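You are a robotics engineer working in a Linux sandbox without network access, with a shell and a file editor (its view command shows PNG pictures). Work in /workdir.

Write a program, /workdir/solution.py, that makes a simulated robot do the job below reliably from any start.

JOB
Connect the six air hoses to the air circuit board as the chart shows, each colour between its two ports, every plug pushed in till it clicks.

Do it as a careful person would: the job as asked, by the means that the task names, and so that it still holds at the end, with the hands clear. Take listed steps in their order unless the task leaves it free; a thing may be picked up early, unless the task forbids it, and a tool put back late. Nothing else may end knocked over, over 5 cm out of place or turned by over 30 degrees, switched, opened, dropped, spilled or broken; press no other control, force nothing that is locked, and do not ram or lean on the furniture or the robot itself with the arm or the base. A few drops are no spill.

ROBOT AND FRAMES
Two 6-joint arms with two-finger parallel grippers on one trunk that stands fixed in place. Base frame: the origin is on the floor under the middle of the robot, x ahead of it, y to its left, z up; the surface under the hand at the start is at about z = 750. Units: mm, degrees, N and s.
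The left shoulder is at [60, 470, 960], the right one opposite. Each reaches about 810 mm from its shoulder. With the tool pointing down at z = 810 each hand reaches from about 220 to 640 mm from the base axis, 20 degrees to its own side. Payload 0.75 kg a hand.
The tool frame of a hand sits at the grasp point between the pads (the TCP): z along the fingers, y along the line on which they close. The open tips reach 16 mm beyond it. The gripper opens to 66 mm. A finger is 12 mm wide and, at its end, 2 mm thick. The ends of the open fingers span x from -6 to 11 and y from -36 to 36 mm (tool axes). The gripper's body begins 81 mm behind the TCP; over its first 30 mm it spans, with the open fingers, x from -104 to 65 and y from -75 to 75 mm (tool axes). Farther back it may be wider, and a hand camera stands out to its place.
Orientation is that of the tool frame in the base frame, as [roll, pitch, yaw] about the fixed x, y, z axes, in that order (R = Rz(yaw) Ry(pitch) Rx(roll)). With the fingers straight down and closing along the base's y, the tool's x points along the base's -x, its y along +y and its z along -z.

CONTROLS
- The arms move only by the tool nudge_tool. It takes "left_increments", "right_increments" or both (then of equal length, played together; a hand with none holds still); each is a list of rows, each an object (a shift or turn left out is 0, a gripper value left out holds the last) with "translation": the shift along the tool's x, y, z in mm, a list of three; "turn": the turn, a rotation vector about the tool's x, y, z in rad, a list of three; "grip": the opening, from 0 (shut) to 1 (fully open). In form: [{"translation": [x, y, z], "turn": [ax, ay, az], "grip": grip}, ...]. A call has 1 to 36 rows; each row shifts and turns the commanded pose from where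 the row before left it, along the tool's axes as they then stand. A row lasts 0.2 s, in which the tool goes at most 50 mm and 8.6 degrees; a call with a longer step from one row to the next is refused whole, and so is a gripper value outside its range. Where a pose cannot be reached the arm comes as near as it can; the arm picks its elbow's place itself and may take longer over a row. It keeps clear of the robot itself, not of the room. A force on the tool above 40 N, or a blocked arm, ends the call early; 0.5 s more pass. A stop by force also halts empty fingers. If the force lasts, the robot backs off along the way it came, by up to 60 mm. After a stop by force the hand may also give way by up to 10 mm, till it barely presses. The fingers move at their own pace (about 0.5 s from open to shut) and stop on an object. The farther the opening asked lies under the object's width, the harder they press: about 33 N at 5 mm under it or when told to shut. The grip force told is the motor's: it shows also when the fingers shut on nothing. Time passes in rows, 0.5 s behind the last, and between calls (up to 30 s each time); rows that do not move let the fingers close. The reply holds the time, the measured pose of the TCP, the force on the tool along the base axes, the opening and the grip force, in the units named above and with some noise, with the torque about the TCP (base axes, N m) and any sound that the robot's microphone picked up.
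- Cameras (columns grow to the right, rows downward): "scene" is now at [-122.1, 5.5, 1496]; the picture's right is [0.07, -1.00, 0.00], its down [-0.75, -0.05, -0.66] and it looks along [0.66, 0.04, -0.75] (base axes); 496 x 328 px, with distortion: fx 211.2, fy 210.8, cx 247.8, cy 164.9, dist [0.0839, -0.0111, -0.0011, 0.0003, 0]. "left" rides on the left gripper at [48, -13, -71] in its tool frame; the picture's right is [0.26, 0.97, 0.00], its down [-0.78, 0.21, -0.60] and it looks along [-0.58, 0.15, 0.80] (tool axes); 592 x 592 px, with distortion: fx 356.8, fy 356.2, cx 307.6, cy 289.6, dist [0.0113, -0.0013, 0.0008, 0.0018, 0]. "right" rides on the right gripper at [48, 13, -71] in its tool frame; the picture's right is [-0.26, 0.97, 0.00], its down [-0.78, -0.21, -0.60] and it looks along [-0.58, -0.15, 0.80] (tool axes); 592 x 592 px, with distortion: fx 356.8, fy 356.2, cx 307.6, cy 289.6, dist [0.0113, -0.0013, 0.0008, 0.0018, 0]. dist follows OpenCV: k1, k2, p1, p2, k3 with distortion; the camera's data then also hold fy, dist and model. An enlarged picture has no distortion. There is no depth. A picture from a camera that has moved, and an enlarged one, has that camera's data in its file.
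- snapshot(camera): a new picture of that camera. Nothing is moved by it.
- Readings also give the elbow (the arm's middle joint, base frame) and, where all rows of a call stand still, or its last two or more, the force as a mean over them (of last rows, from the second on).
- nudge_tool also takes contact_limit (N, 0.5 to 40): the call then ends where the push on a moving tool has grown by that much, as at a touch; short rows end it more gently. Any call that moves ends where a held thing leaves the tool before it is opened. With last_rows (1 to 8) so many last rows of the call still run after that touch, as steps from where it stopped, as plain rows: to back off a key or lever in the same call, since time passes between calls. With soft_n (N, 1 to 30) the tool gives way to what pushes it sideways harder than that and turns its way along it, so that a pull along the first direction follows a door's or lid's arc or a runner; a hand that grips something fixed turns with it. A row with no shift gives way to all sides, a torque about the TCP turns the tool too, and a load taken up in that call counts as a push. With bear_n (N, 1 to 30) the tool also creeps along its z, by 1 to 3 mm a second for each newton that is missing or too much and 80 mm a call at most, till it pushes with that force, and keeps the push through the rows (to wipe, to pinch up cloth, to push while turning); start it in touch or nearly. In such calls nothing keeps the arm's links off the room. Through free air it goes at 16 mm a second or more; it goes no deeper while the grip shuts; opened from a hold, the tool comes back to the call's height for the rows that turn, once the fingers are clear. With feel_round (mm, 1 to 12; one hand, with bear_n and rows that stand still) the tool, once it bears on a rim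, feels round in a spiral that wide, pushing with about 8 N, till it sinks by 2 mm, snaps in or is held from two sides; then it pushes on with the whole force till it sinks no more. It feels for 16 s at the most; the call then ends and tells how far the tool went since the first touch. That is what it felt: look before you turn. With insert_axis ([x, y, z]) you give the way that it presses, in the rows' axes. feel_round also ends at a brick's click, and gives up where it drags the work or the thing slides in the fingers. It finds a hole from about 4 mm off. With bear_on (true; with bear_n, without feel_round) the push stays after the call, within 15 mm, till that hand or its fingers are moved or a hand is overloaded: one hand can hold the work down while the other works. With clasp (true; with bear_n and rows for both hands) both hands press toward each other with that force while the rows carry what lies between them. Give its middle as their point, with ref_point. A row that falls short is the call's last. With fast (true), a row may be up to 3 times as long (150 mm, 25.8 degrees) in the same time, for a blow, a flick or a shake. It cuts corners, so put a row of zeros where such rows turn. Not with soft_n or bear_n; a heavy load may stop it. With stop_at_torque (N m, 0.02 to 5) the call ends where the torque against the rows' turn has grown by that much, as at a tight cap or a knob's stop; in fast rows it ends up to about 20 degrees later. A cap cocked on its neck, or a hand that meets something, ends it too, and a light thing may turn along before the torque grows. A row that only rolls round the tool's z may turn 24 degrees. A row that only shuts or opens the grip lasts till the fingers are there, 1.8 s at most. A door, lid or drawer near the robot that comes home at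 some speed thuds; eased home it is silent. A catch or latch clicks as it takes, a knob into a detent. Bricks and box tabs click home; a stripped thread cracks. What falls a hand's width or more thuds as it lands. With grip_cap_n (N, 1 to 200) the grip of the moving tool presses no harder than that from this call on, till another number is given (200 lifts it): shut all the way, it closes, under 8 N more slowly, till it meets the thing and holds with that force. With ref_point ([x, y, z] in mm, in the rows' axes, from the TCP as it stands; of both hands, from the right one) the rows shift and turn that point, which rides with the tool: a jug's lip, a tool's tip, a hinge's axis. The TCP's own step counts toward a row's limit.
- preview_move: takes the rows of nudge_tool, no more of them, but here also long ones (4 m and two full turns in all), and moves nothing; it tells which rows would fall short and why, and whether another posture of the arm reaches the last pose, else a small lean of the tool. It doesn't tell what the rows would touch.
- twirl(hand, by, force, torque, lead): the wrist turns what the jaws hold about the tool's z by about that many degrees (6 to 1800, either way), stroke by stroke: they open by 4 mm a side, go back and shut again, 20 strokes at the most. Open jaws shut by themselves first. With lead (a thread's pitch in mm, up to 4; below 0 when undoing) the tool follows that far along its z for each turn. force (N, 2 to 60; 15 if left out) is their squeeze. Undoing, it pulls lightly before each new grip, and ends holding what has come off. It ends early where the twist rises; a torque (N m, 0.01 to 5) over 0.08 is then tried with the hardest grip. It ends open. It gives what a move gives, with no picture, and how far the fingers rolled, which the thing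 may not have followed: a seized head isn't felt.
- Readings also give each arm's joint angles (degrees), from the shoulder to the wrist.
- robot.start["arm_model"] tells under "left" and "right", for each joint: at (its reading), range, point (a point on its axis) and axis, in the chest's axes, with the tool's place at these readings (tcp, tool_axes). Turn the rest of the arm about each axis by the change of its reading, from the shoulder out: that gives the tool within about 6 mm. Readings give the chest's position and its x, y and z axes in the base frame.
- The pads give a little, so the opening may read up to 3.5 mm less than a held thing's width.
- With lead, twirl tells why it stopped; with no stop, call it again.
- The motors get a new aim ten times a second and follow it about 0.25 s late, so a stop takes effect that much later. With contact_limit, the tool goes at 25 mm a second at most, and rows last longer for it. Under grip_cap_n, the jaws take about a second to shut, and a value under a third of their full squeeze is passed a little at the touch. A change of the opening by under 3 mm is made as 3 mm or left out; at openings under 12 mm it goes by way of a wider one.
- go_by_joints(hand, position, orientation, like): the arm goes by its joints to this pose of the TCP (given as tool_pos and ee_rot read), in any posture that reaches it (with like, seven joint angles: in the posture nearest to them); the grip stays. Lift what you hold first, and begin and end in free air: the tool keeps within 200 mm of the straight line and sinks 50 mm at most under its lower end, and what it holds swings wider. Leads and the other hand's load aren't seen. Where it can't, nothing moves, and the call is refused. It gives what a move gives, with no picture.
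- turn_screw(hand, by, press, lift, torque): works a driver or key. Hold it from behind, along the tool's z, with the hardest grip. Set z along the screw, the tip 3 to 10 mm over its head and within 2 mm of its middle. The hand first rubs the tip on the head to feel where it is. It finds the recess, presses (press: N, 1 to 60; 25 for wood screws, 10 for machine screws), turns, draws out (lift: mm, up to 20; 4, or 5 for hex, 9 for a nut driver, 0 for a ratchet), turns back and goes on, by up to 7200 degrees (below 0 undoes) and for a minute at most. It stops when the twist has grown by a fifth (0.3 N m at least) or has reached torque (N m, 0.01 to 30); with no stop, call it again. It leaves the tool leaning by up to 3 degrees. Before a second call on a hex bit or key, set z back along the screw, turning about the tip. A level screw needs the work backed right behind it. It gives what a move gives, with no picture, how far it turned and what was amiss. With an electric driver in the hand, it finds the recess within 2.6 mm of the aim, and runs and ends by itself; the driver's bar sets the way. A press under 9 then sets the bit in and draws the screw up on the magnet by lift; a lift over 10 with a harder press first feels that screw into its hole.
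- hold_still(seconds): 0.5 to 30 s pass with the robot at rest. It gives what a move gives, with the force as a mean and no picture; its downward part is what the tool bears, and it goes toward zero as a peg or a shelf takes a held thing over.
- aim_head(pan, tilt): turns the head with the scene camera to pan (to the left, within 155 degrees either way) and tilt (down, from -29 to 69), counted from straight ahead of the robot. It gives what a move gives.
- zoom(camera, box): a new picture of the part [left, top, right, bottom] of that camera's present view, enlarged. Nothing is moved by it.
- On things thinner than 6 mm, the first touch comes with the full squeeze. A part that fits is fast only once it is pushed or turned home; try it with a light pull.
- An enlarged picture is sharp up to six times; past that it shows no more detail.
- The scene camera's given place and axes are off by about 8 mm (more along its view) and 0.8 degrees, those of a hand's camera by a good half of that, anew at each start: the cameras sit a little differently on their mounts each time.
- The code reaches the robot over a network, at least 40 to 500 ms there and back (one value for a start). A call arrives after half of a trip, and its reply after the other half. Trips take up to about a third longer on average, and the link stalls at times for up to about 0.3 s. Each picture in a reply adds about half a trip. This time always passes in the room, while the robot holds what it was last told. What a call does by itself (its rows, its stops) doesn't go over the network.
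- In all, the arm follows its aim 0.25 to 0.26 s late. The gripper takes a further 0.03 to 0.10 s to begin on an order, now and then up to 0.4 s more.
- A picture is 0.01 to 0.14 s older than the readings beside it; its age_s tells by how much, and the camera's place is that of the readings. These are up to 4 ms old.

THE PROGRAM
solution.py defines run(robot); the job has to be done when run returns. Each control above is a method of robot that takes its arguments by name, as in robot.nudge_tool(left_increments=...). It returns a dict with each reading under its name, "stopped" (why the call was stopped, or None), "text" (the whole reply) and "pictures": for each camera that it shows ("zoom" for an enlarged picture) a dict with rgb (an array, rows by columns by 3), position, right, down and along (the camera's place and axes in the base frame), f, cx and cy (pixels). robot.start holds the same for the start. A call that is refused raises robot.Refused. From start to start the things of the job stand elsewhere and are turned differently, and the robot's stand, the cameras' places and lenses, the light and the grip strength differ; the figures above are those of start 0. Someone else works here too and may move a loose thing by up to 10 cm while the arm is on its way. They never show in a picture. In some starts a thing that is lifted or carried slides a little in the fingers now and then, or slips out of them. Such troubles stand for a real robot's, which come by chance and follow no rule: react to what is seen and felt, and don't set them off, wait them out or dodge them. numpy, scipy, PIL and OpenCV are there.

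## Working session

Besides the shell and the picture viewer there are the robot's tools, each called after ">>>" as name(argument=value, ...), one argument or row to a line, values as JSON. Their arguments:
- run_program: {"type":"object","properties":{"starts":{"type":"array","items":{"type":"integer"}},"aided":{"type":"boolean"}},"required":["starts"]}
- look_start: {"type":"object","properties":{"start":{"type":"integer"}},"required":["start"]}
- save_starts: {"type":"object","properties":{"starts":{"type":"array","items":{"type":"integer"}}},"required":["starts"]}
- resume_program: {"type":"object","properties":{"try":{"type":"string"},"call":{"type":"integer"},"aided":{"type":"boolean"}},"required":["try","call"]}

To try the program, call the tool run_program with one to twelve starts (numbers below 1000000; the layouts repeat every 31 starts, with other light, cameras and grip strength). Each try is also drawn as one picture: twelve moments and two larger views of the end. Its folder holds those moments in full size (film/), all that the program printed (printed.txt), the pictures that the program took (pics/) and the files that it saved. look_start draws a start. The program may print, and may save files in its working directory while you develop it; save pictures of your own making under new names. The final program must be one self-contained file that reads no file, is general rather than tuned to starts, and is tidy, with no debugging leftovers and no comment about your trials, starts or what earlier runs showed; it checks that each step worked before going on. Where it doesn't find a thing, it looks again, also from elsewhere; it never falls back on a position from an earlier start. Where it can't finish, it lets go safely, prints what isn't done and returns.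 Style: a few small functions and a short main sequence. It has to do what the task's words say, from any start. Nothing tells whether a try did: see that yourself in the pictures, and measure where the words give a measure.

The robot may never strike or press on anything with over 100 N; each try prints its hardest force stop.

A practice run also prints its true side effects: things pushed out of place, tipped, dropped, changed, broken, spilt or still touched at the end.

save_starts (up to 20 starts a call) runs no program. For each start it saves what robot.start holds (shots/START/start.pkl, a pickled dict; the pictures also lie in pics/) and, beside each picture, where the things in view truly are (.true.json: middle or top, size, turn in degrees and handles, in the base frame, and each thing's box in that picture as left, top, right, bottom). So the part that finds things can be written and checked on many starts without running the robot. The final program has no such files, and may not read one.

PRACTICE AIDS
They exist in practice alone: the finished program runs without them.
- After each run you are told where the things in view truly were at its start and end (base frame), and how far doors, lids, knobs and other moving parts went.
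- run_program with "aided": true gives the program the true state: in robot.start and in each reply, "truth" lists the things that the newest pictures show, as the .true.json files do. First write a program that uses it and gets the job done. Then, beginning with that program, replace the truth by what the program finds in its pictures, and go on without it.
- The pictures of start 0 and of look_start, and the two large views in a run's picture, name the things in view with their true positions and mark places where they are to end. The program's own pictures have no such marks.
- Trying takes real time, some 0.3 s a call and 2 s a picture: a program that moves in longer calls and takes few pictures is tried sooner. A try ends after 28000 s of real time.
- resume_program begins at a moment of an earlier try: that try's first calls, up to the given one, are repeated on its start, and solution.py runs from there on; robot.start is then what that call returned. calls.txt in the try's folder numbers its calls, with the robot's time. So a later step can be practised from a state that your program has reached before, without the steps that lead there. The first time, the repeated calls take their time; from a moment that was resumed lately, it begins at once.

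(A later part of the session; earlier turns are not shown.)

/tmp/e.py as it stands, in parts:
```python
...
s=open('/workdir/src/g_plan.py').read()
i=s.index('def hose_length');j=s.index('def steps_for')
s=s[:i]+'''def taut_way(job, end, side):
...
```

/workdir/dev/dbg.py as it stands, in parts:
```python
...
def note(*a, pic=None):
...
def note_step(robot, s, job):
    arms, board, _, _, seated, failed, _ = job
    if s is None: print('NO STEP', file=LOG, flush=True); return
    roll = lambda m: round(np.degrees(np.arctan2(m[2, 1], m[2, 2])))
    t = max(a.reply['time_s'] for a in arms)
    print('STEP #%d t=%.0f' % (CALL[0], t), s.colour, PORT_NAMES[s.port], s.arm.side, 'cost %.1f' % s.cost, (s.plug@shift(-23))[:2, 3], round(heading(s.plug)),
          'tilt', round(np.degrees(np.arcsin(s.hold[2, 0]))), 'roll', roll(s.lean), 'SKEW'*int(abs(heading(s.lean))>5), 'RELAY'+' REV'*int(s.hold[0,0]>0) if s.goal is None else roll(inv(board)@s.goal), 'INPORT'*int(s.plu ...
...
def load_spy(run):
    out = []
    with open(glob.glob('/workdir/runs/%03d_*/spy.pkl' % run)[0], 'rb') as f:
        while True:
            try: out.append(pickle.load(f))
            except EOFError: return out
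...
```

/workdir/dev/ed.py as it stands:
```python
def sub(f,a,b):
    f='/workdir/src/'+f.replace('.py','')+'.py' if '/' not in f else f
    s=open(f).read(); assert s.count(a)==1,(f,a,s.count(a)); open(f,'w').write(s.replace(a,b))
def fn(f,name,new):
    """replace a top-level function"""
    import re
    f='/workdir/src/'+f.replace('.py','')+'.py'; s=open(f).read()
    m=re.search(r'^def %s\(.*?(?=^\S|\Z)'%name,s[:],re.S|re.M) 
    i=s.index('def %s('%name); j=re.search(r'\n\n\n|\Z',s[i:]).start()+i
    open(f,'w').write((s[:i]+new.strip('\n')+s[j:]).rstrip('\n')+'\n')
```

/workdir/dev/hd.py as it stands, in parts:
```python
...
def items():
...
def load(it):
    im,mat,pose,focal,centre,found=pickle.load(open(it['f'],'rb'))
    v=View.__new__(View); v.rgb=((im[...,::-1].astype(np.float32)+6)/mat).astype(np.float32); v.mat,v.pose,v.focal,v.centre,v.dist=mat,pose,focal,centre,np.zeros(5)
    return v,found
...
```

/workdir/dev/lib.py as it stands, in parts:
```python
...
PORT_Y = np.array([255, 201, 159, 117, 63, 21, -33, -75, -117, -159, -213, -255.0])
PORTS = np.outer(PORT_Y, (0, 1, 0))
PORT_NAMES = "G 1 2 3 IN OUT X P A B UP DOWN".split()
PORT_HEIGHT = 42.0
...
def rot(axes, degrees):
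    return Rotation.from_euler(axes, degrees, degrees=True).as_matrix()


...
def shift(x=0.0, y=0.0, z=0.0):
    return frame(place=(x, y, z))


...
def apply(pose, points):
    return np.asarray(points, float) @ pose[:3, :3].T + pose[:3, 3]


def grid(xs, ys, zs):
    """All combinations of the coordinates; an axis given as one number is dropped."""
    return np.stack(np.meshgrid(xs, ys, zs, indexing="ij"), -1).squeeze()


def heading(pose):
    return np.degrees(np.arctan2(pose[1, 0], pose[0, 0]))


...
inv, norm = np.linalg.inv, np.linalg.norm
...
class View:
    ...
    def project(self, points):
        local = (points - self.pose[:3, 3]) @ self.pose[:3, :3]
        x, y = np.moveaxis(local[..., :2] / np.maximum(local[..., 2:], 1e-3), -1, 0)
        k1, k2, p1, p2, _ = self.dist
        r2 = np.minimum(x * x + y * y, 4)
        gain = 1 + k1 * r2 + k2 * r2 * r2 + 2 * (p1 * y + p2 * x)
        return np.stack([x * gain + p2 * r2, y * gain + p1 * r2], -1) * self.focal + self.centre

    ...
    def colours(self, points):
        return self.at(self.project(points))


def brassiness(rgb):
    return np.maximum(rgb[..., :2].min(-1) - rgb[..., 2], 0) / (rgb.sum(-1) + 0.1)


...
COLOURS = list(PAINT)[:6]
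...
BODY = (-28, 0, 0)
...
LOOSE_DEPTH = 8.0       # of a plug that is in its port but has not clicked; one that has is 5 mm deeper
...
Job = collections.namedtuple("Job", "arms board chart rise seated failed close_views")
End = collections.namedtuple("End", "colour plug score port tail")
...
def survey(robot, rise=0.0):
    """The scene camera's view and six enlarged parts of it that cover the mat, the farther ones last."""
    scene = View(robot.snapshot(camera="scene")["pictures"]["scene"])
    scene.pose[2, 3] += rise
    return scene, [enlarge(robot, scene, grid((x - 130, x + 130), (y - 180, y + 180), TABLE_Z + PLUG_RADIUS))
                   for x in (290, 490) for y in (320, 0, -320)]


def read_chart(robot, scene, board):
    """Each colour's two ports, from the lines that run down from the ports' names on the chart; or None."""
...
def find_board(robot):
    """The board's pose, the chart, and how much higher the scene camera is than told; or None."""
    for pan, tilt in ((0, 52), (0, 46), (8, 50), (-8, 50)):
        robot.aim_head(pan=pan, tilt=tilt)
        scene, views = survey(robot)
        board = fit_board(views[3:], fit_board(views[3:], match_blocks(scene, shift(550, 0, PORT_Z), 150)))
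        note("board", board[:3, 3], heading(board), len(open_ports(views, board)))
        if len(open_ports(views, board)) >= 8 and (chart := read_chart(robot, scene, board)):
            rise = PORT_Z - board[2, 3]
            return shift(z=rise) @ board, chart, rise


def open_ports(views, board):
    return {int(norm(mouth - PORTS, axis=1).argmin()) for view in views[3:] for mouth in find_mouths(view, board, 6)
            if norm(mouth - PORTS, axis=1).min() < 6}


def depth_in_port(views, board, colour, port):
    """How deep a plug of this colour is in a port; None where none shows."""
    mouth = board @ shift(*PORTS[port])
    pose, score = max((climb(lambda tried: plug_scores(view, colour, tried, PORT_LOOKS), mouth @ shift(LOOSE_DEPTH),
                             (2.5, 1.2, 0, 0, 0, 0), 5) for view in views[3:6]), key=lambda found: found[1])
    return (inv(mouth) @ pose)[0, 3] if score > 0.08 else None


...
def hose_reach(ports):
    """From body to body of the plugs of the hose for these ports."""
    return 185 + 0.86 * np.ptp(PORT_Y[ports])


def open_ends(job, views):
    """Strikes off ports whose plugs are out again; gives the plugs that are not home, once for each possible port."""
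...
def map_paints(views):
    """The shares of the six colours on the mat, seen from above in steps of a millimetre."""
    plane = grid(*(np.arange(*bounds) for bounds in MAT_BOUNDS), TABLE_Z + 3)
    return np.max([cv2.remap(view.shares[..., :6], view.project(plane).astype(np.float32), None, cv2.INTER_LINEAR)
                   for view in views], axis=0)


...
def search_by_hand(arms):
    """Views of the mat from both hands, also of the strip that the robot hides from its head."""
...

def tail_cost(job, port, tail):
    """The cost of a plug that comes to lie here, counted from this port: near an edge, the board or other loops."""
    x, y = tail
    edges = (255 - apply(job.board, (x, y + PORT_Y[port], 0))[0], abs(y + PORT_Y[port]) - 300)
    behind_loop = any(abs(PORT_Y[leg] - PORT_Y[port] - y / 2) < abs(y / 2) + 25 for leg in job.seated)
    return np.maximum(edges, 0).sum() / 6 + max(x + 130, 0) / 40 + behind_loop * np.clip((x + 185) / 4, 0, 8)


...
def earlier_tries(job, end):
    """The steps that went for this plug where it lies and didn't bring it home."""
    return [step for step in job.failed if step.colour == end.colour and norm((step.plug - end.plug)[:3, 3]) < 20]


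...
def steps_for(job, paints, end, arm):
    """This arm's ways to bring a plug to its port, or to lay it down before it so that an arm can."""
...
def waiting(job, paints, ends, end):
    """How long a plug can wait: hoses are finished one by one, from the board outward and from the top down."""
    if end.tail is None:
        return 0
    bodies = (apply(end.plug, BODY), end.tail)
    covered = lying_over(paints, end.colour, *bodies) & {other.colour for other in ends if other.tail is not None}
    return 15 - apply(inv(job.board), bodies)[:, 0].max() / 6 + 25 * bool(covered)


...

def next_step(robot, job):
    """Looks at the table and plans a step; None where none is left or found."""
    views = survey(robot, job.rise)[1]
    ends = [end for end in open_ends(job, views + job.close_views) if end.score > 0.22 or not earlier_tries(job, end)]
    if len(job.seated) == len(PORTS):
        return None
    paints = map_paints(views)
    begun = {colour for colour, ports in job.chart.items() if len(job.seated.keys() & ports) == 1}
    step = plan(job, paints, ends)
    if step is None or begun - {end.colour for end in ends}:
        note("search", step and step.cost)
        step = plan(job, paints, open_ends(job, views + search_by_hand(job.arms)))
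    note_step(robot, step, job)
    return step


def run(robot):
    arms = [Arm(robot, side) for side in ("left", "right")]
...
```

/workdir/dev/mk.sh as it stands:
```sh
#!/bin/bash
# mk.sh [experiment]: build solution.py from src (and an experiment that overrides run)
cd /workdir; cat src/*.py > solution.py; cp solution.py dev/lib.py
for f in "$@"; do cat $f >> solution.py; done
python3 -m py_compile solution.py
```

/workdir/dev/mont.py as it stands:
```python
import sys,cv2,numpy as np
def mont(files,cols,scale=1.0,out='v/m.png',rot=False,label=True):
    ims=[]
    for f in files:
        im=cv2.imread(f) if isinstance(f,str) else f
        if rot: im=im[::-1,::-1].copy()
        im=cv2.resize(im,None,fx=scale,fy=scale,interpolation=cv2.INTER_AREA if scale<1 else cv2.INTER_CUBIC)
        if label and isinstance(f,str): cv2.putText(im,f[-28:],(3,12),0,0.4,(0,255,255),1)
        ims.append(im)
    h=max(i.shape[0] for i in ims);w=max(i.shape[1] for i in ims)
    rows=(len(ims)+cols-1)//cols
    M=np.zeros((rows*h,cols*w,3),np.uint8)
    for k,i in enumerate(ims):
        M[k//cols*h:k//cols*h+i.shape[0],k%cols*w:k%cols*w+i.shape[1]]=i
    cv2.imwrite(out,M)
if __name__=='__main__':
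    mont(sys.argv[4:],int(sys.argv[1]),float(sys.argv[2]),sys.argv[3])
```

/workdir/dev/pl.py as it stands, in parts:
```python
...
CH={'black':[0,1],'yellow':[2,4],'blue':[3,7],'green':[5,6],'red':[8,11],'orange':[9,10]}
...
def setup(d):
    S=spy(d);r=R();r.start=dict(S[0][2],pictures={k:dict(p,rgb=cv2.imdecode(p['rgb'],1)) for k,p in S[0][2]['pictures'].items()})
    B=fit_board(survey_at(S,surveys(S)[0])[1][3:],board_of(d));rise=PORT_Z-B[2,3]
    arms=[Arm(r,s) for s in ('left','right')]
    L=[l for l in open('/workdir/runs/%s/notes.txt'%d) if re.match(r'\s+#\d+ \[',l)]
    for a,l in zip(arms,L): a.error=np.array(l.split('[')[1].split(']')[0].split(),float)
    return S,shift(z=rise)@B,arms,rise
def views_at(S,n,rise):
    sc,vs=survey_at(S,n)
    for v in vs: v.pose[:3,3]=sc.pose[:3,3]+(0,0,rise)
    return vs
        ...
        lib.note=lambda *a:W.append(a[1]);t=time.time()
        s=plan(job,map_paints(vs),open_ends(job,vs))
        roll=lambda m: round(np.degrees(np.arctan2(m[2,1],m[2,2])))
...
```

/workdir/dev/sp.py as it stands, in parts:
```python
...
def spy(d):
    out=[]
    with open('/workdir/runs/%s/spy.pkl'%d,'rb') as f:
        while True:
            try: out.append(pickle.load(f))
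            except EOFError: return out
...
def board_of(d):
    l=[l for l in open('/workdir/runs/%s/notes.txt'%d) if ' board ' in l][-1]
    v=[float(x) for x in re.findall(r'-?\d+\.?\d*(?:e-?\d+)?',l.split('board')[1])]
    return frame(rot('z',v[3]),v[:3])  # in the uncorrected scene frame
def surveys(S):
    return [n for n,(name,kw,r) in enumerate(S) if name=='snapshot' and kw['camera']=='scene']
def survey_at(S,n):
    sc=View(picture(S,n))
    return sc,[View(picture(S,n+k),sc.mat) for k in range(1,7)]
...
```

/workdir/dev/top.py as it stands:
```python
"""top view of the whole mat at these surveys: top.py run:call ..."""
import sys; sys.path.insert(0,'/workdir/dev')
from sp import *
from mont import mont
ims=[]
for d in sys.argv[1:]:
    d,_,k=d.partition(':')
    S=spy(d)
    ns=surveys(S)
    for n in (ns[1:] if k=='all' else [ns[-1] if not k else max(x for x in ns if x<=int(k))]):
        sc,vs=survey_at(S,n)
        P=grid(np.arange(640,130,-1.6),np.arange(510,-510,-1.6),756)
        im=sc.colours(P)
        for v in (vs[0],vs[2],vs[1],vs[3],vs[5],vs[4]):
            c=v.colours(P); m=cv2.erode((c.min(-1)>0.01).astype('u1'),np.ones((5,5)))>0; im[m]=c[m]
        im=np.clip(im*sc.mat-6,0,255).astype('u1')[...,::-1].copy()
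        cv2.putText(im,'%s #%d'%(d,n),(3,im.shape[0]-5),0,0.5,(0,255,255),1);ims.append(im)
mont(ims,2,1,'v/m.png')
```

View /workdir/v/m.png

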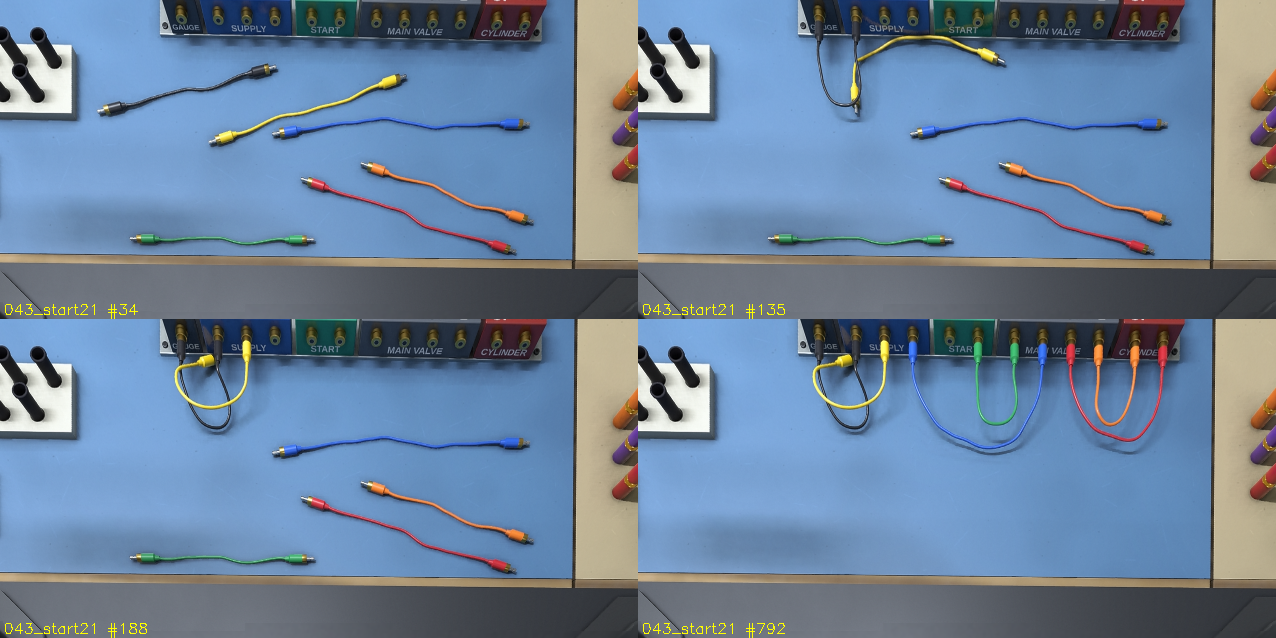

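View /workdir/runs/043_start25/pics/014_zoom.png

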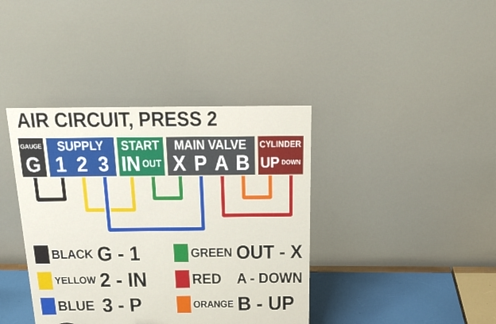

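View /workdir/runs/043_start25/pics/007_scene.png

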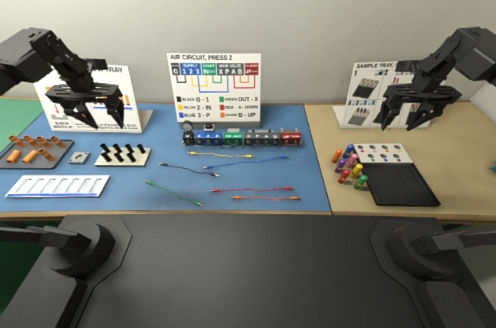

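```bash
cd /workdir && ls shots | head -80 | tr '\n' ' '; echo; python3 - <<'EOF'
import json,glob
for k in range(31):
    fs=glob.glob('shots/%d/**/*scene*.true.json'%k,recursive=True)
    if not fs: print(k,'none'); continue
    T=json.load(open(fs[0]))
    T=T if isinstance(T,list) else T.get('things',T)
    if k==0: print([t['name'] for t in T])
    print(k,[(t['name'][:22],[round(x) for x in (t.get('centre') or t.get('middle') or t.get('top'))]) for t in T if any(w in t['name'] for w in ('chart','board','card','sign'))])
EOF
grep -h " board " runs/04[23]*/notes.txt
```

```text
0 1 10 11 12 13 14 15 16 17 18 19 2 20 21 22 23 24 25 26 27 28 29 3 30 4 5 6 7 8 9 
['green air hose', 'green hose plug', 'green hose plug', 'orange air hose', 'orange hose plug', 'orange hose plug', 'red air hose', 'red hose plug', 'red hose plug', 'black air hose', 'black hose plug', 'black hose plug', 'blue air hose', 'blue hose plug', 'blue hose plug', 'yellow air hose']
0 []
1 []
2 []
3 []
4 []
5 []
6 []
7 []
8 []
9 []
10 []
11 []
12 []
13 []
14 []
15 []
16 []
17 []
18 []
19 []
20 []
21 []
22 []
23 []
24 []
25 []
26 []
27 []
28 []
29 []
30 []
  #12 board [ 512.6 -105.6  791.9] 0.20346454931014804 12
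  #12 board [507.9  78.  789.5] -0.2702986145241251 10
  #12 board [498.9 -53.  800.6] 0.7384117159485808 12
  #12 board [551.9  52.1 790.9] 0.8403148236861698 10
  #12 board [556.1 -53.7 793.4] -0.3865105421525609 12
  #12 board [501.  -19.3 812.4] 0.8898484135297365 8
  #12 board [557.4  32.8 799.4] -0.6363922572569891 11
  #12 board [504.5  38.1 780.8] -0.24862090517903387 11
  #12 board [507.9  78.  789.5] -0.26964730267499204 10
  #12 board [556.3 -53.6 793.4] -0.377027971729526 12
  #12 board [495.6   3.9 786.3] -0.44734085258518097 12
  #12 board [551.7 -51.3 808.5] -1.0786092060958041 12
  #12 board [562.6 -66.6 792.5] -0.4465746706608585 12
  #12 board [552.5  30.7 796.4] -0.4292710444923976 8
  #21 board [552.6  31.5 796.1] -0.4541377241728757 9
  #30 board [552.9  30.8 796. ] -0.4403152037887883 9
  #39 board [552.1  31.2 796.6] -0.45290379752453336 9
  #12 board [549.5  27.8 802.6] 0.4754058646872252 10
  #12 board [ 546.9 -106.7  797.4] 0.15541120429080588 12
```

```bash
cd /workdir && python3 - <<'EOF'
import cv2,numpy as np
ims=[cv2.imread('runs/043_start25/pics/%03d_zoom.png'%k) for k in (11,12,13)]
print([i.shape for i in ims])
cv2.imwrite('v/m.png',np.hstack(ims))
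EOF
```

```text
[(324, 496, 3), (324, 496, 3), (324, 496, 3)]
```

View /workdir/v/m.png

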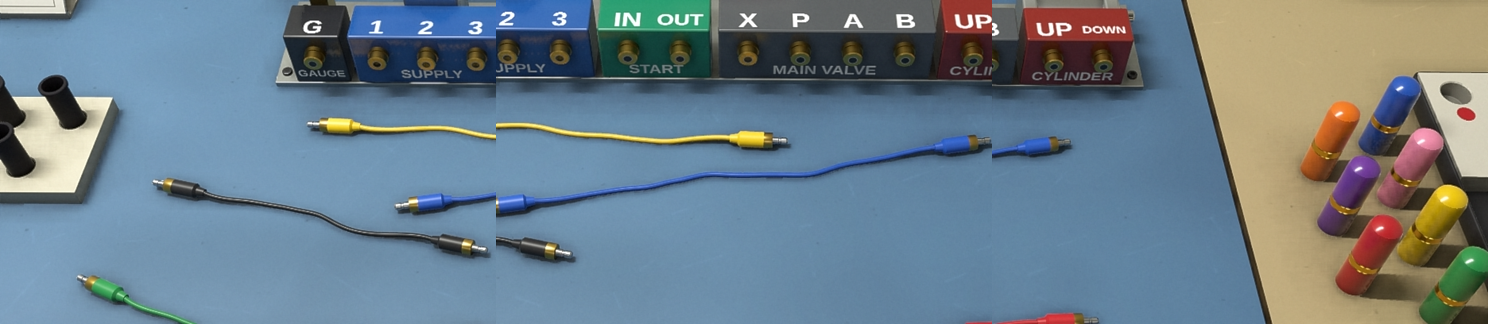

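```bash
cd /workdir && cat > dev/ms.py <<'EOF'
import sys; sys.path.insert(0,'/workdir/dev')
from sp import *
def scoremap(view,board,reach):
    step = 0.25
    across = np.arange(-5.25, 5.3, step)
    ring = np.clip(np.hypot(*np.meshgrid(across, across)) - 3.3, 0, 1).astype(np.float32)
    plane = grid(0, *(np.arange(-half, half, step) for half in (265 + reach, 6 + reach)))
    brass = brassiness(view.colours(apply(board, plane)))
    a = cv2.matchTemplate(brass, ring, cv2.TM_CCOEFF) / (ring.size * ring.var())
    b = cv2.matchTemplate(brass, ring, cv2.TM_CCOEFF_NORMED)
    return plane[21:-21,21:-21],a,b
for d in sorted(sum((glob.glob('runs/%s*'%a) for a in sys.argv[1].split(',')),[])):
    d=d[5:]
    S=[]
    with open('/workdir/runs/%s/spy.pkl'%d,'rb') as f:
        for k in range(16): S.append(pickle.load(f))
    sc,vs=survey_at(S,surveys(S)[0]);B=board_of(d)
    best=np.zeros((12,3));false=0
    for v in vs[3:]:
        P,a,b=scoremap(v,B,20);s=np.clip(a/0.06,0,1)*b
        P=P[:s.shape[0],:s.shape[1]];s=s[:P.shape[0],:P.shape[1]]
        far=np.ones(s.shape,bool)
        for p in range(12):
            m=norm(P-PORTS[p],axis=-1)<5;far&=~m
            i=np.unravel_index(np.where(m,s,-1).argmax(),s.shape)
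            if s[i]>best[p,0]: best[p]=s[i],a[i],b[i]
        false=max(false,s[far].max())
    print(d,(best[:,0]*100).astype(int),'amp',(best[:,1].min()*1000).astype(int),'false',int(false*100))
EOF
python3 dev/ms.py 039,040,042,043
```

```text
039_start18 [89 77 84 82 88 88 89 87 87 87 87 85] amp 72 false 81
039_start2 [53 79 81 75 85 85 86 83 84 83 84 81] amp 47 false 44
039_start20 [85 77 77 76 85 80 86 85 86 85 83 84] amp 61 false 40
039_start22 [84 76 81 81 85 84 86 83 85 85 85 81] amp 86 false 40
039_start23 [28 22 26 17 72 47 78 75 85 85 84 57] amp 34 false 88
039_start26 [38  0 84 81 88 88 87 87 87 85 84 86] amp 2 false 56
039_start5 [88 76 79 77 88 87 86 86 84 85 85 84] amp 81 false 78
039_start8 [81 70 78 79 86 87 86 85 86 86 85 81] amp 75 false 43
040_start18 [89 78 83 81 87 89 88 86 87 87 86 84] amp 72 false 34
040_start2 [47 77 80 75 84 85 85 83 82 83 83 82] amp 44 false 46
040_start22 [84 76 81 81 85 84 86 83 85 85 85 81] amp 84 false 40
040_start23 [87 78 54 75 86 62 82 74 83 84 84 85] amp 48 false 42
040_start3 [87 70 81 40 14 61 77 86 87 85 85 84] amp 24 false 47
040_start4 [86 79 82 81 88 87  7 86 87 84 86 86] amp 16 false 37
040_start6 [86 82 83 82 88 88  4 90 89 89 87 87] amp 13 false 43
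040_start8 [80 69 76 78 86 87 84 85 86 86 86 80] amp 72 false 38
042_start11 [87 79 83 79 86 86 85 79 84 84 83 83] amp 78 false 43
042_start13 [86 79 81 79 85 86 85 30  0 85 85 87] amp 4 false 37
042_start14 [79 83 84 81 88 88 87 86 85 84 85 86] amp 77 false 41
042_start16 [86 75 71 67 86 86 86 85 85 82 85 85] amp 80 false 44
042_start17 [86 78 79 79 86 87 86 84 86 82 83 84] amp 89 false 42
042_start7 [84 69 42 16 83 86 70 85 85 84 82 83] amp 28 false 44
042_start8 [80 69 76 79 86 86 85 84 86 86 85 80] amp 75 false 41
042_start9 [84 77 34 78 87 86 83 86 84 86 87 84] amp 38 false 39
043_start13 [86 79 81 79 85 86 85 31  0 85 85 87] amp 4 false 37
043_start17 [86 75 81 78 87 87 85 85 85 83 83 84] amp 92 false 43
043_start19 [85 76 80 77 84 85 84 83 85 85 82 82] amp 87 false 39
043_start21 [89 86 85 82 90 90 88 89 89 88 88 87] amp 80 false 37
043_start24 [87 82 82 82 88 89 87 88 87 85 85 86] amp 98 false 37
043_start25 [86 21 16  7 88 88 63 88 88 88 87 86] amp 15 false 35
043_start29 [88 81 84 83 86 83 41 82 31 88 89 87] amp 29 false 37
043_start30 [88 79 80 78 86 84 86 84 84 84 84 84] amp 88 false 44
```

```bash
cd /workdir && cat > /tmp/m2.py <<'EOF'
import sys; sys.path.insert(0,'/workdir/dev')
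from sp import *
rows=[]
for d in '043_start25 043_start13 042_start7 040_start3 040_start4 043_start29 039_start26'.split():
    S=[]
    with open('/workdir/runs/%s/spy.pkl'%d,'rb') as f:
        for k in range(16): S.append(pickle.load(f))
    sc,vs=survey_at(S,surveys(S)[0]);B=board_of(d);r=[]
    for p in range(12):
        P=apply(B,grid(0,np.arange(10,-10,-0.2),np.arange(10,-10,-0.2))+PORTS[p]).transpose(1,0,2)
        v=min(vs[3:],key=lambda v:norm(v.project(P[50,50])-v.centre))
        r.append(np.clip(v.colours(P)*v.mat*1.4,0,255)[...,::-1])
    rows.append(np.hstack(r))
cv2.imwrite('v/m.png',np.vstack(rows))
EOF
python3 /tmp/m2.py
```

```text
[ WARN:0@0.762] global loadsave.cpp:1063 imwrite_ Unsupported depth image for selected encoder is fallbacked to CV_8U.
```

View /workdir/v/m.png

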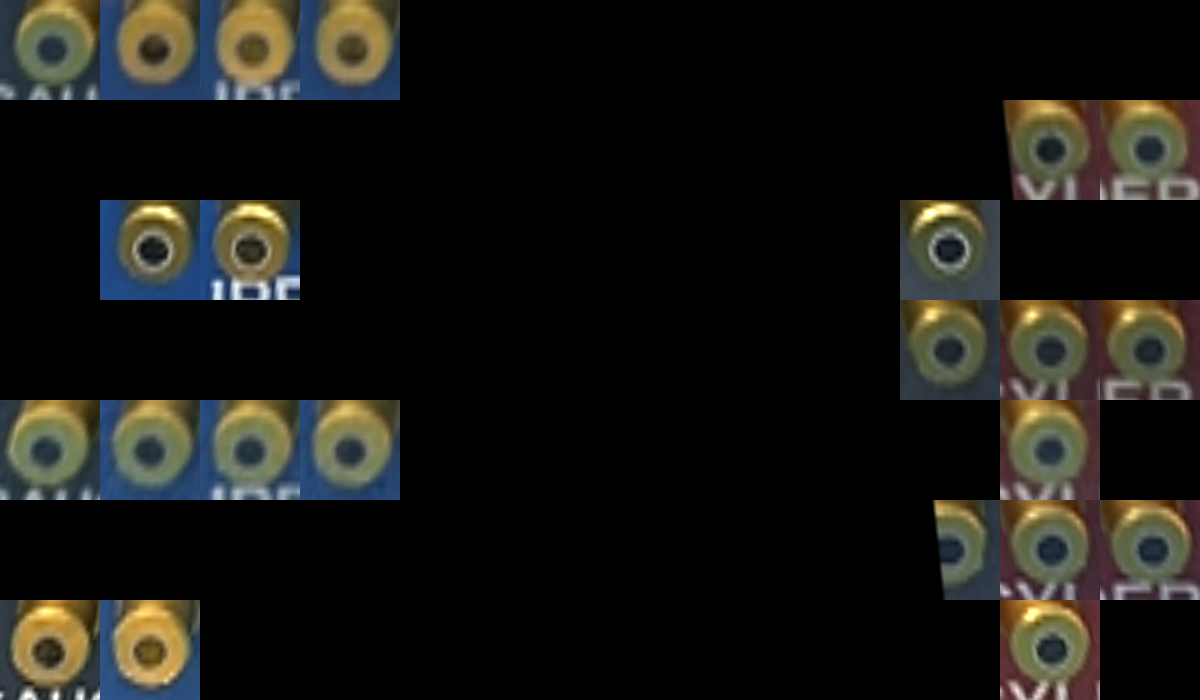

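```bash
cd /workdir && cat > /tmp/e5.py <<'EOF'
import sys; sys.path.insert(0,'/workdir/dev')
from ed import *
sub('f_table','''        if len(open_ports(views, board)) >= 8 and (chart := read_chart(robot, scene, board)):
''','''        charts = (read_chart(robot, scene, board @ shift(y=offset)) for offset in (0, 150, -150, 300, -300))
        if len(open_ports(views, board)) >= 6 and (chart := next(filter(None, charts), None)):
''')
fn('g_plan','tail_cost','''
def among_loops(job, x, *ys):
    """The cost of a plug this far from the board, where hoses that are plugged in hang between these places along it."""
    loops = [PORT_Y[list(job.seated.keys() & ports)] for ports in job.chart.values()]
    return np.clip((x + 185) / 4, 0, 8) * any(any(legs < max(ys) + 25) and any(legs > min(ys) - 25) for legs in loops)


def tail_cost(job, port, tail):
    """The cost of a plug that comes to lie here, counted from this port: near an edge, the board or other hoses."""
    x, y = tail + PORTS[port, :2]
    edges = (255 - apply(job.board, (x, y, 0))[0], abs(y) - 300)
    return np.maximum(edges, 0).sum() / 6 + max(x + 130, 0) / 40 + among_loops(job, x, y, PORT_Y[port])
''')
sub('g_plan','''    return 15 - apply(inv(job.board), bodies)[:, 0].max() / 6 + 25 * bool(covered)
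''','''    own, tail = apply(inv(job.board), bodies)[:, :2]
    return 15 - max(own[0], tail[0]) / 6 + 25 * bool(covered) + among_loops(job, *own)
''')
fn('g_plan','plan','''
def plan(job, paints, ends, colours):
    """The best next step for the plugs of these colours, if there is one."""
    rated = []
    for end in ends:
        tries = earlier_tries(job, end)
        if end.colour in colours and len(tries) < (5 if end.score > 0.22 else 1):
            wait = waiting(job, paints, ends, end) - 3 * end.score + 2 * len(tries)
            rated += [(step.cost + wait + 3 * sum(step.goal is None and other.goal is None for other in tries), step)
                      for arm in job.arms for step in steps_for(job, paints, end, arm) if step.cost < 40]
    note("waits", {e.colour: round(waiting(job, paints, ends, e)) for e in ends[::-1]})
    return min(rated, key=lambda pair: pair[0], default=(0, None))[1]


def lift_clear(job, paints, colour):
    """A step that takes a hose's one plug out again and lifts the hose clear, as its other plug is out of reach."""
    (port,), reach = job.seated.keys() & job.chart[colour], hose_reach(job.chart[colour])
    del job.seated[port]
    mouth = job.board @ shift(*PORTS[port])
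    tails = [rot("z", angle)[:2, 0] * reach for angle in (180, 160, 200, 140, 220, 125, 235)]
    top = (*0.8 * min(tails, key=partial(tail_cost, job, port)), reach - PORT_HEIGHT)
    step = plan(job, paints, [End(colour, mouth @ shift(LOOSE_DEPTH + 5), 0.3, port, None)], [colour])
    note("LIFT", colour, top)
    return step and step._replace(via=apply(mouth, [(-130, 0, 20), top]))
''')
fn('i_job','next_step','''
def next_step(robot, job):
    """Looks at the table and plans a step, for a hose that is begun before any other; None where none is left."""
    views = survey(robot, job.rise)[1]
    ends, paints = open_ends(job, views + job.close_views), map_paints(views)
    if len(job.seated) == len(PORTS):
        return None
    begun = [colour for colour, ports in job.chart.items() if len(job.seated.keys() & ports) == 1]
    step = plan(job, paints, ends, begun or COLOURS)
    if step is None:
        note("search")
        step = plan(job, paints, open_ends(job, views + search_by_hand(job.arms)), begun or COLOURS)
    if step is None and begun:
        step = lift_clear(job, paints, begun[0])
    note_step(robot, step, job)
    return step
''')
sub('/workdir/dev/pl.py','s=plan(job,map_paints(vs),open_ends(job,vs))','s=plan(job,map_paints(vs),open_ends(job,vs),COLOURS)')
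EOF
python3 /tmp/e5.py; dev/mk.sh dev/dbg.py; python3 dev/pl.py 043_start21:141 | cut -c1-170; cat runs/043_start21/calls.txt | sed -n '184,196p' | cut -c1-120; ls -d runs/043*
```

```text
043_start21 135 7.1s 2 yellow 2 left 11.3 [-83.2 209.2] -177 roll 0 skew 0 0 [-100  120  205] ora47 red51 gre66 blu35 yel17
184 266.2 s nudge_tool
185 267.6 s nudge_tool
186 270.4 s nudge_tool
187 271.4 s go_by_joints
188 271.7 s snapshot
189 272.1 s zoom
190 272.6 s zoom
191 273.1 s zoom
192 273.6 s zoom
193 274.0 s zoom
194 274.4 s zoom
195 284.5 s nudge_tool
196 284.7 s snapshot
runs/043_start13
runs/043_start17
runs/043_start19
runs/043_start21
runs/043_start24
runs/043_start25
runs/043_start29
runs/043_start30
```

```bash
cd /workdir && cat > dev/op.py <<'EOF'
"""all options for a colour: op.py run:call colour"""
import sys; sys.path.insert(0,'/workdir/dev')
from pl import *
d,_,k=sys.argv[1].partition(':')
S,B,arms,rise=setup(d);n=max(x for x in surveys(S) if x<=int(k))
vs=views_at(S,n,rise);E=open_ports(vs,B)
job=Job(arms,B,CH,0,{p:None for c in CH for p in CH[c] if p not in E and depth_in_port(vs,B,c,p)},[],[])
ends=open_ends(job,vs);P=map_paints(vs);print(list(job.seated))
roll=lambda m: round(np.degrees(np.arctan2(m[2,1],m[2,2])))
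for e in ends:
    if e.colour==sys.argv[2]:
        print(apply(inv(B)@e.plug,BODY)[:2],round(heading(e.plug)),'score %.2f'%e.score,PORT_NAMES[e.port],'wait %.1f'%waiting(job,P,ends,e))
        for a in arms:
            L=sorted(steps_for(job,P,e,a),key=lambda s:s.cost)
            print('   ',a.side,' | '.join('%.1f t%d r%d s%d %s'%(s.cost,np.degrees(np.arcsin(s.hold[2,0])),roll(s.lean),heading(s.lean),'RELAY' if s.goal is None else '') for s in L[:4]))
EOF
python3 dev/op.py 043_start21:141 yellow
```

```text
[0, 1]
[-14.4   2.2] -111 score 0.55 2 wait 17.4
    left 27.0 t34 r20 s28  | 32.0 t34 r20 s28 RELAY | 40.6 t24 r20 s28  | 45.5 t24 r20 s28 RELAY
    right 65.9 t15 r20 s28 RELAY | 69.7 t24 r20 s28 RELAY | 72.0 t34 r20 s28 RELAY | 78.5 t34 r20 s28 
[-14.4   2.2] -111 score 0.55 IN wait 17.4
    left 25.8 t34 r20 s28  | 30.2 t34 r20 s28 RELAY | 40.6 t24 r20 s28  | 43.0 t24 r20 s28 RELAY
    right 21.4 t-34 r10 s0 RELAY | 21.5 t-24 r20 s0 RELAY | 22.6 t-15 r20 s0 RELAY | 55.9 t15 r20 s28 
[-83.2 209.2] -177 score 0.42 2 wait 25.4
    left 11.3 t15 r0 s0  | 14.2 t-24 r0 s0 RELAY | 14.7 t-15 r0 s0 RELAY | 14.7 t-34 r0 s0 RELAY
    right 58.0 t24 r0 s0 RELAY | 62.3 t15 r0 s0 RELAY | 78.3 t34 r-20 s-28 RELAY | 82.2 t34 r-20 s0 
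[-83.2 209.2] -177 score 0.42 IN wait 25.4
    left 12.5 t15 r0 s0  | 16.5 t15 r0 s0 RELAY | 16.9 t24 r0 s0  | 22.4 t24 r0 s0 RELAY
    right 57.8 t-24 r0 s0 RELAY | 57.8 t-15 r0 s0 RELAY | 58.2 t24 r0 s0  | 59.1 t-34 r0 s0 RELAY
```

```bash
cd /workdir && python3 - <<'EOF'
import sys; sys.path.insert(0,'/workdir/dev')
from ed import *
sub('/workdir/dev/dbg.py',"glob.glob('/workdir/runs/%03d_*/spy.pkl' % run)[0]","'/workdir/runs/%s/spy.pkl' % run")
EOF
cat > /tmp/res.py <<'EOF'
RESUME = ('043_start21', 187)
MOST_STEPS = 6
EOF
dev/mk.sh dev/dbg.py /tmp/res.py
```

```text
(no output)
```

>>> resume_program(
  try="043_start21",
  call=187,
  aided=true,
)

```text
start 21: the program ran to its end; ended at 551 s after 178 calls; force stops 1, the hardest at 40 N; side effects: none; picture: runs/044_start21/film.png
truly, at the start (base frame, mm): green air hose middle [253.0, 142.0, 753.0]; green hose plug middle [252.0, 263.0, 756.0], turned -173.0 degrees; green hose plug middle [253.0, 21.0, 756.0], turned -120.0 degrees; orange air hose middle [330.0, -212.0, 753.0]; orange hose plug middle [367.0, -97.0, 756.0], turned -28.0 degrees; orange hose plug middle [293.0, -327.0, 756.0], turned 166.0 degrees; red air hose middle [294.0, -151.0, 753.0]; red hose plug middle [342.0, -3.0, 756.0], turned 159.0 degrees; red hose plug middle [246.0, -299.0, 756.0], turned 139.0 degrees; black air hose middle [486.0, 197.0, 753.0]; black hose plug middle [454.0, 314.0, 756.0], turned -158.0 degrees; black hose plug middle [517.0, 80.0, 756.0], turned -105.0 degrees; blue air hose middle [439.0, -137.0, 753.0]; blue hose plug middle [422.0, 42.0, 756.0], turned -169.0 degrees; blue hose plug middle [440.0, -318.0, 756.0], turned 180.0 degrees; yellow air hose middle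 [458.0, 9.0, 753.0]
truly, at the end (base frame, mm): green air hose middle [253.0, 142.0, 753.0]; green hose plug middle [252.0, 263.0, 756.0], turned -173.0 degrees; green hose plug middle [253.0, 21.0, 756.0], turned -120.0 degrees; orange air hose middle [330.0, -212.0, 753.0]; orange hose plug middle [363.0, -95.0, 756.0], turned -16.0 degrees; orange hose plug middle [293.0, -327.0, 756.0], turned 164.0 degrees; red air hose middle [294.0, -151.0, 753.0]; red hose plug middle [342.0, -3.0, 756.0], turned 159.0 degrees; red hose plug middle [246.0, -299.0, 756.0], turned 139.0 degrees; black air hose middle [484.0, 161.0, 777.0]; black hose plug middle [547.0, 196.0, 792.0], turned 79.0 degrees; black hose plug middle [547.0, 142.0, 792.0], turned -90.0 degrees; blue air hose middle [419.0, -114.0, 766.0]; blue hose plug middle [419.0, 18.0, 756.0], turned -29.0 degrees; blue hose plug middle [547.0, -136.0, 792.0], turned -55.0 degrees; yellow air hose middle [493.0, 28.0, 789.0]
Not done: no plug has clicked in 3, OUT, X, A, B, UP, DOWN
```

```bash
cd /workdir && sed -n '/#194/,$p' runs/044_start21/notes.txt | cut -c1-180; python3 dev/top.py 044_start21:all; python3 - <<'EOF'
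import cv2
im=cv2.imread('/workdir/v/m.png');print(im.shape);cv2.imwrite('/workdir/v/m.png',im[319:319*4])
EOF
```

```text
  #194 waits {'orange': 47, 'red': 51, 'green': 66, 'blue': 35}
  #194 search
  #218 waits {'orange': 47, 'red': 51, 'green': 65, 'blue': 34}
  #218 waits {'yellow': 0}
  #218 LIFT yellow (np.float64(-214.048), np.float64(2.6213319806389267e-14), np.float64(225.56))
STEP #218 t=340 yellow 2 left cost 2.8 [544.7 107.9] -1 tilt 25 roll 0  0 INPORT seated 2 failed 0
  #225 from port 11.0
  #228 heard: pop
  #231 cal left 2 0.6 1.4 True
  #232 held [-2.8  0.3  3.7 -2.3  0.8] 0.92 0.8
  #245 heard: snap
  #245 enter [-4.3  0.2 -0.4] [4.1 0.6 0.9] [10.6  0.8  1.1]
  #248 push 16:-0.1,-0.0 True pull -0.0
  #262 waits {'orange': 47, 'red': 51, 'green': 66, 'blue': 35, 'yellow': 0}
STEP #262 t=410 yellow IN left cost 5.7 [474.1 164.5] -15 tilt 35 roll 10  -10  seated 3 failed 0
  #265 look (array([2.5, 1.6, 1.5]), 49)
  #274 down -2 [ 1.2 -0.9  4.7] [-5.8, 1.9, 12.2]
  #276 width 10.6
  #281 cal left 3 0.7 1.3 True
  #282 held [ 0.  -0.  -2.2  0.9  0.2] 0.9 0.74
  #295 enter [-4.   0.3 -0.6] [2.3 0.  0.7] [ 7.1  0.1 -0.1]
  #296 heard: snap
  #298 push 16:4.3,2.3 True pull -0.2
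  #312 waits {'orange': 47, 'red': 51, 'green': 66, 'blue': 35}
STEP #312 t=475 blue P right cost 6.1 [ 429.4 -306. ] -93 tilt 25 roll 0  0  seated 4 failed 0
  #315 look (array([0.4, 1.2, 0. ]), 81)
  #325 down -6 [-0.4  0.8 -0.4] [-1.3, 1.0, 15.5]
  #327 width 11.0
  #332 cal right 4 3.0 1.6 True
  #333 held [ 0.6  0.1  1.7 -0.8 -0.3] 0.91 0.82
  #346 enter [-4.3 -0.3 -0.5] [0.4 0.1 0.5] [ 5.3 -0.   0.4]
  #349 heard: snap
  #351 push 16:0.6,0.6 18:4.4,1.7 True pull -0.1
  #365 waits {'orange': 48, 'red': 51, 'green': 66, 'blue': 0}
STEP #365 t=548 blue 3 left cost 3.0 [414.2  27.4] 55 tilt 15 roll -10  -10  seated 5 failed 0
(1276, 1276, 3)
```

View /workdir/v/m.png

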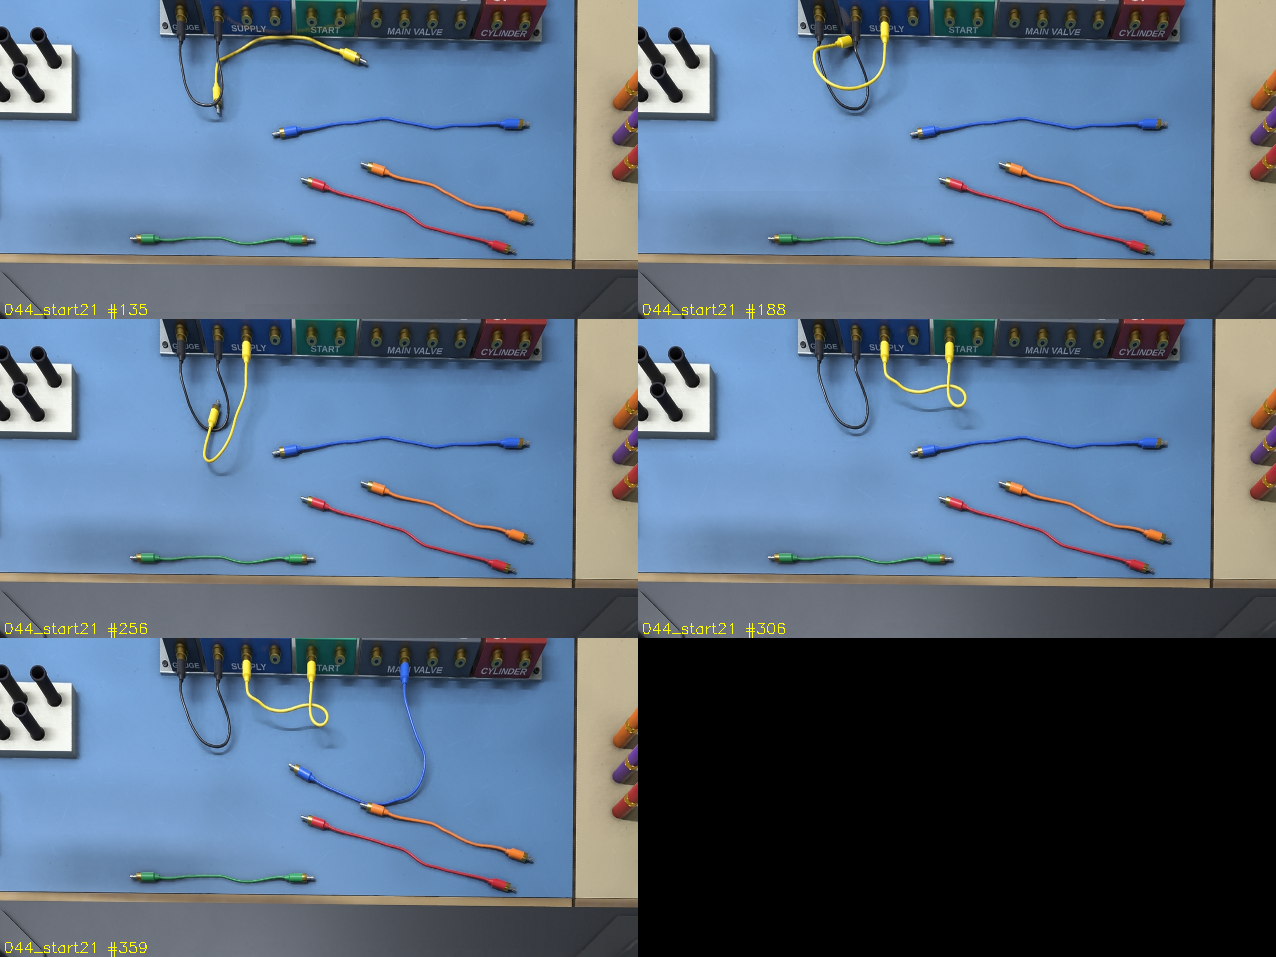

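```bash
cd /workdir && dev/mk.sh dev/dbg.py; rm -rf /tmp/src_045; cp -r src /tmp/src_045; df -h /workdir | tail -1; du -sh runs
```

```text
/dev/vda        252G  8.2G   73G  11% /
6.7G	runs
```

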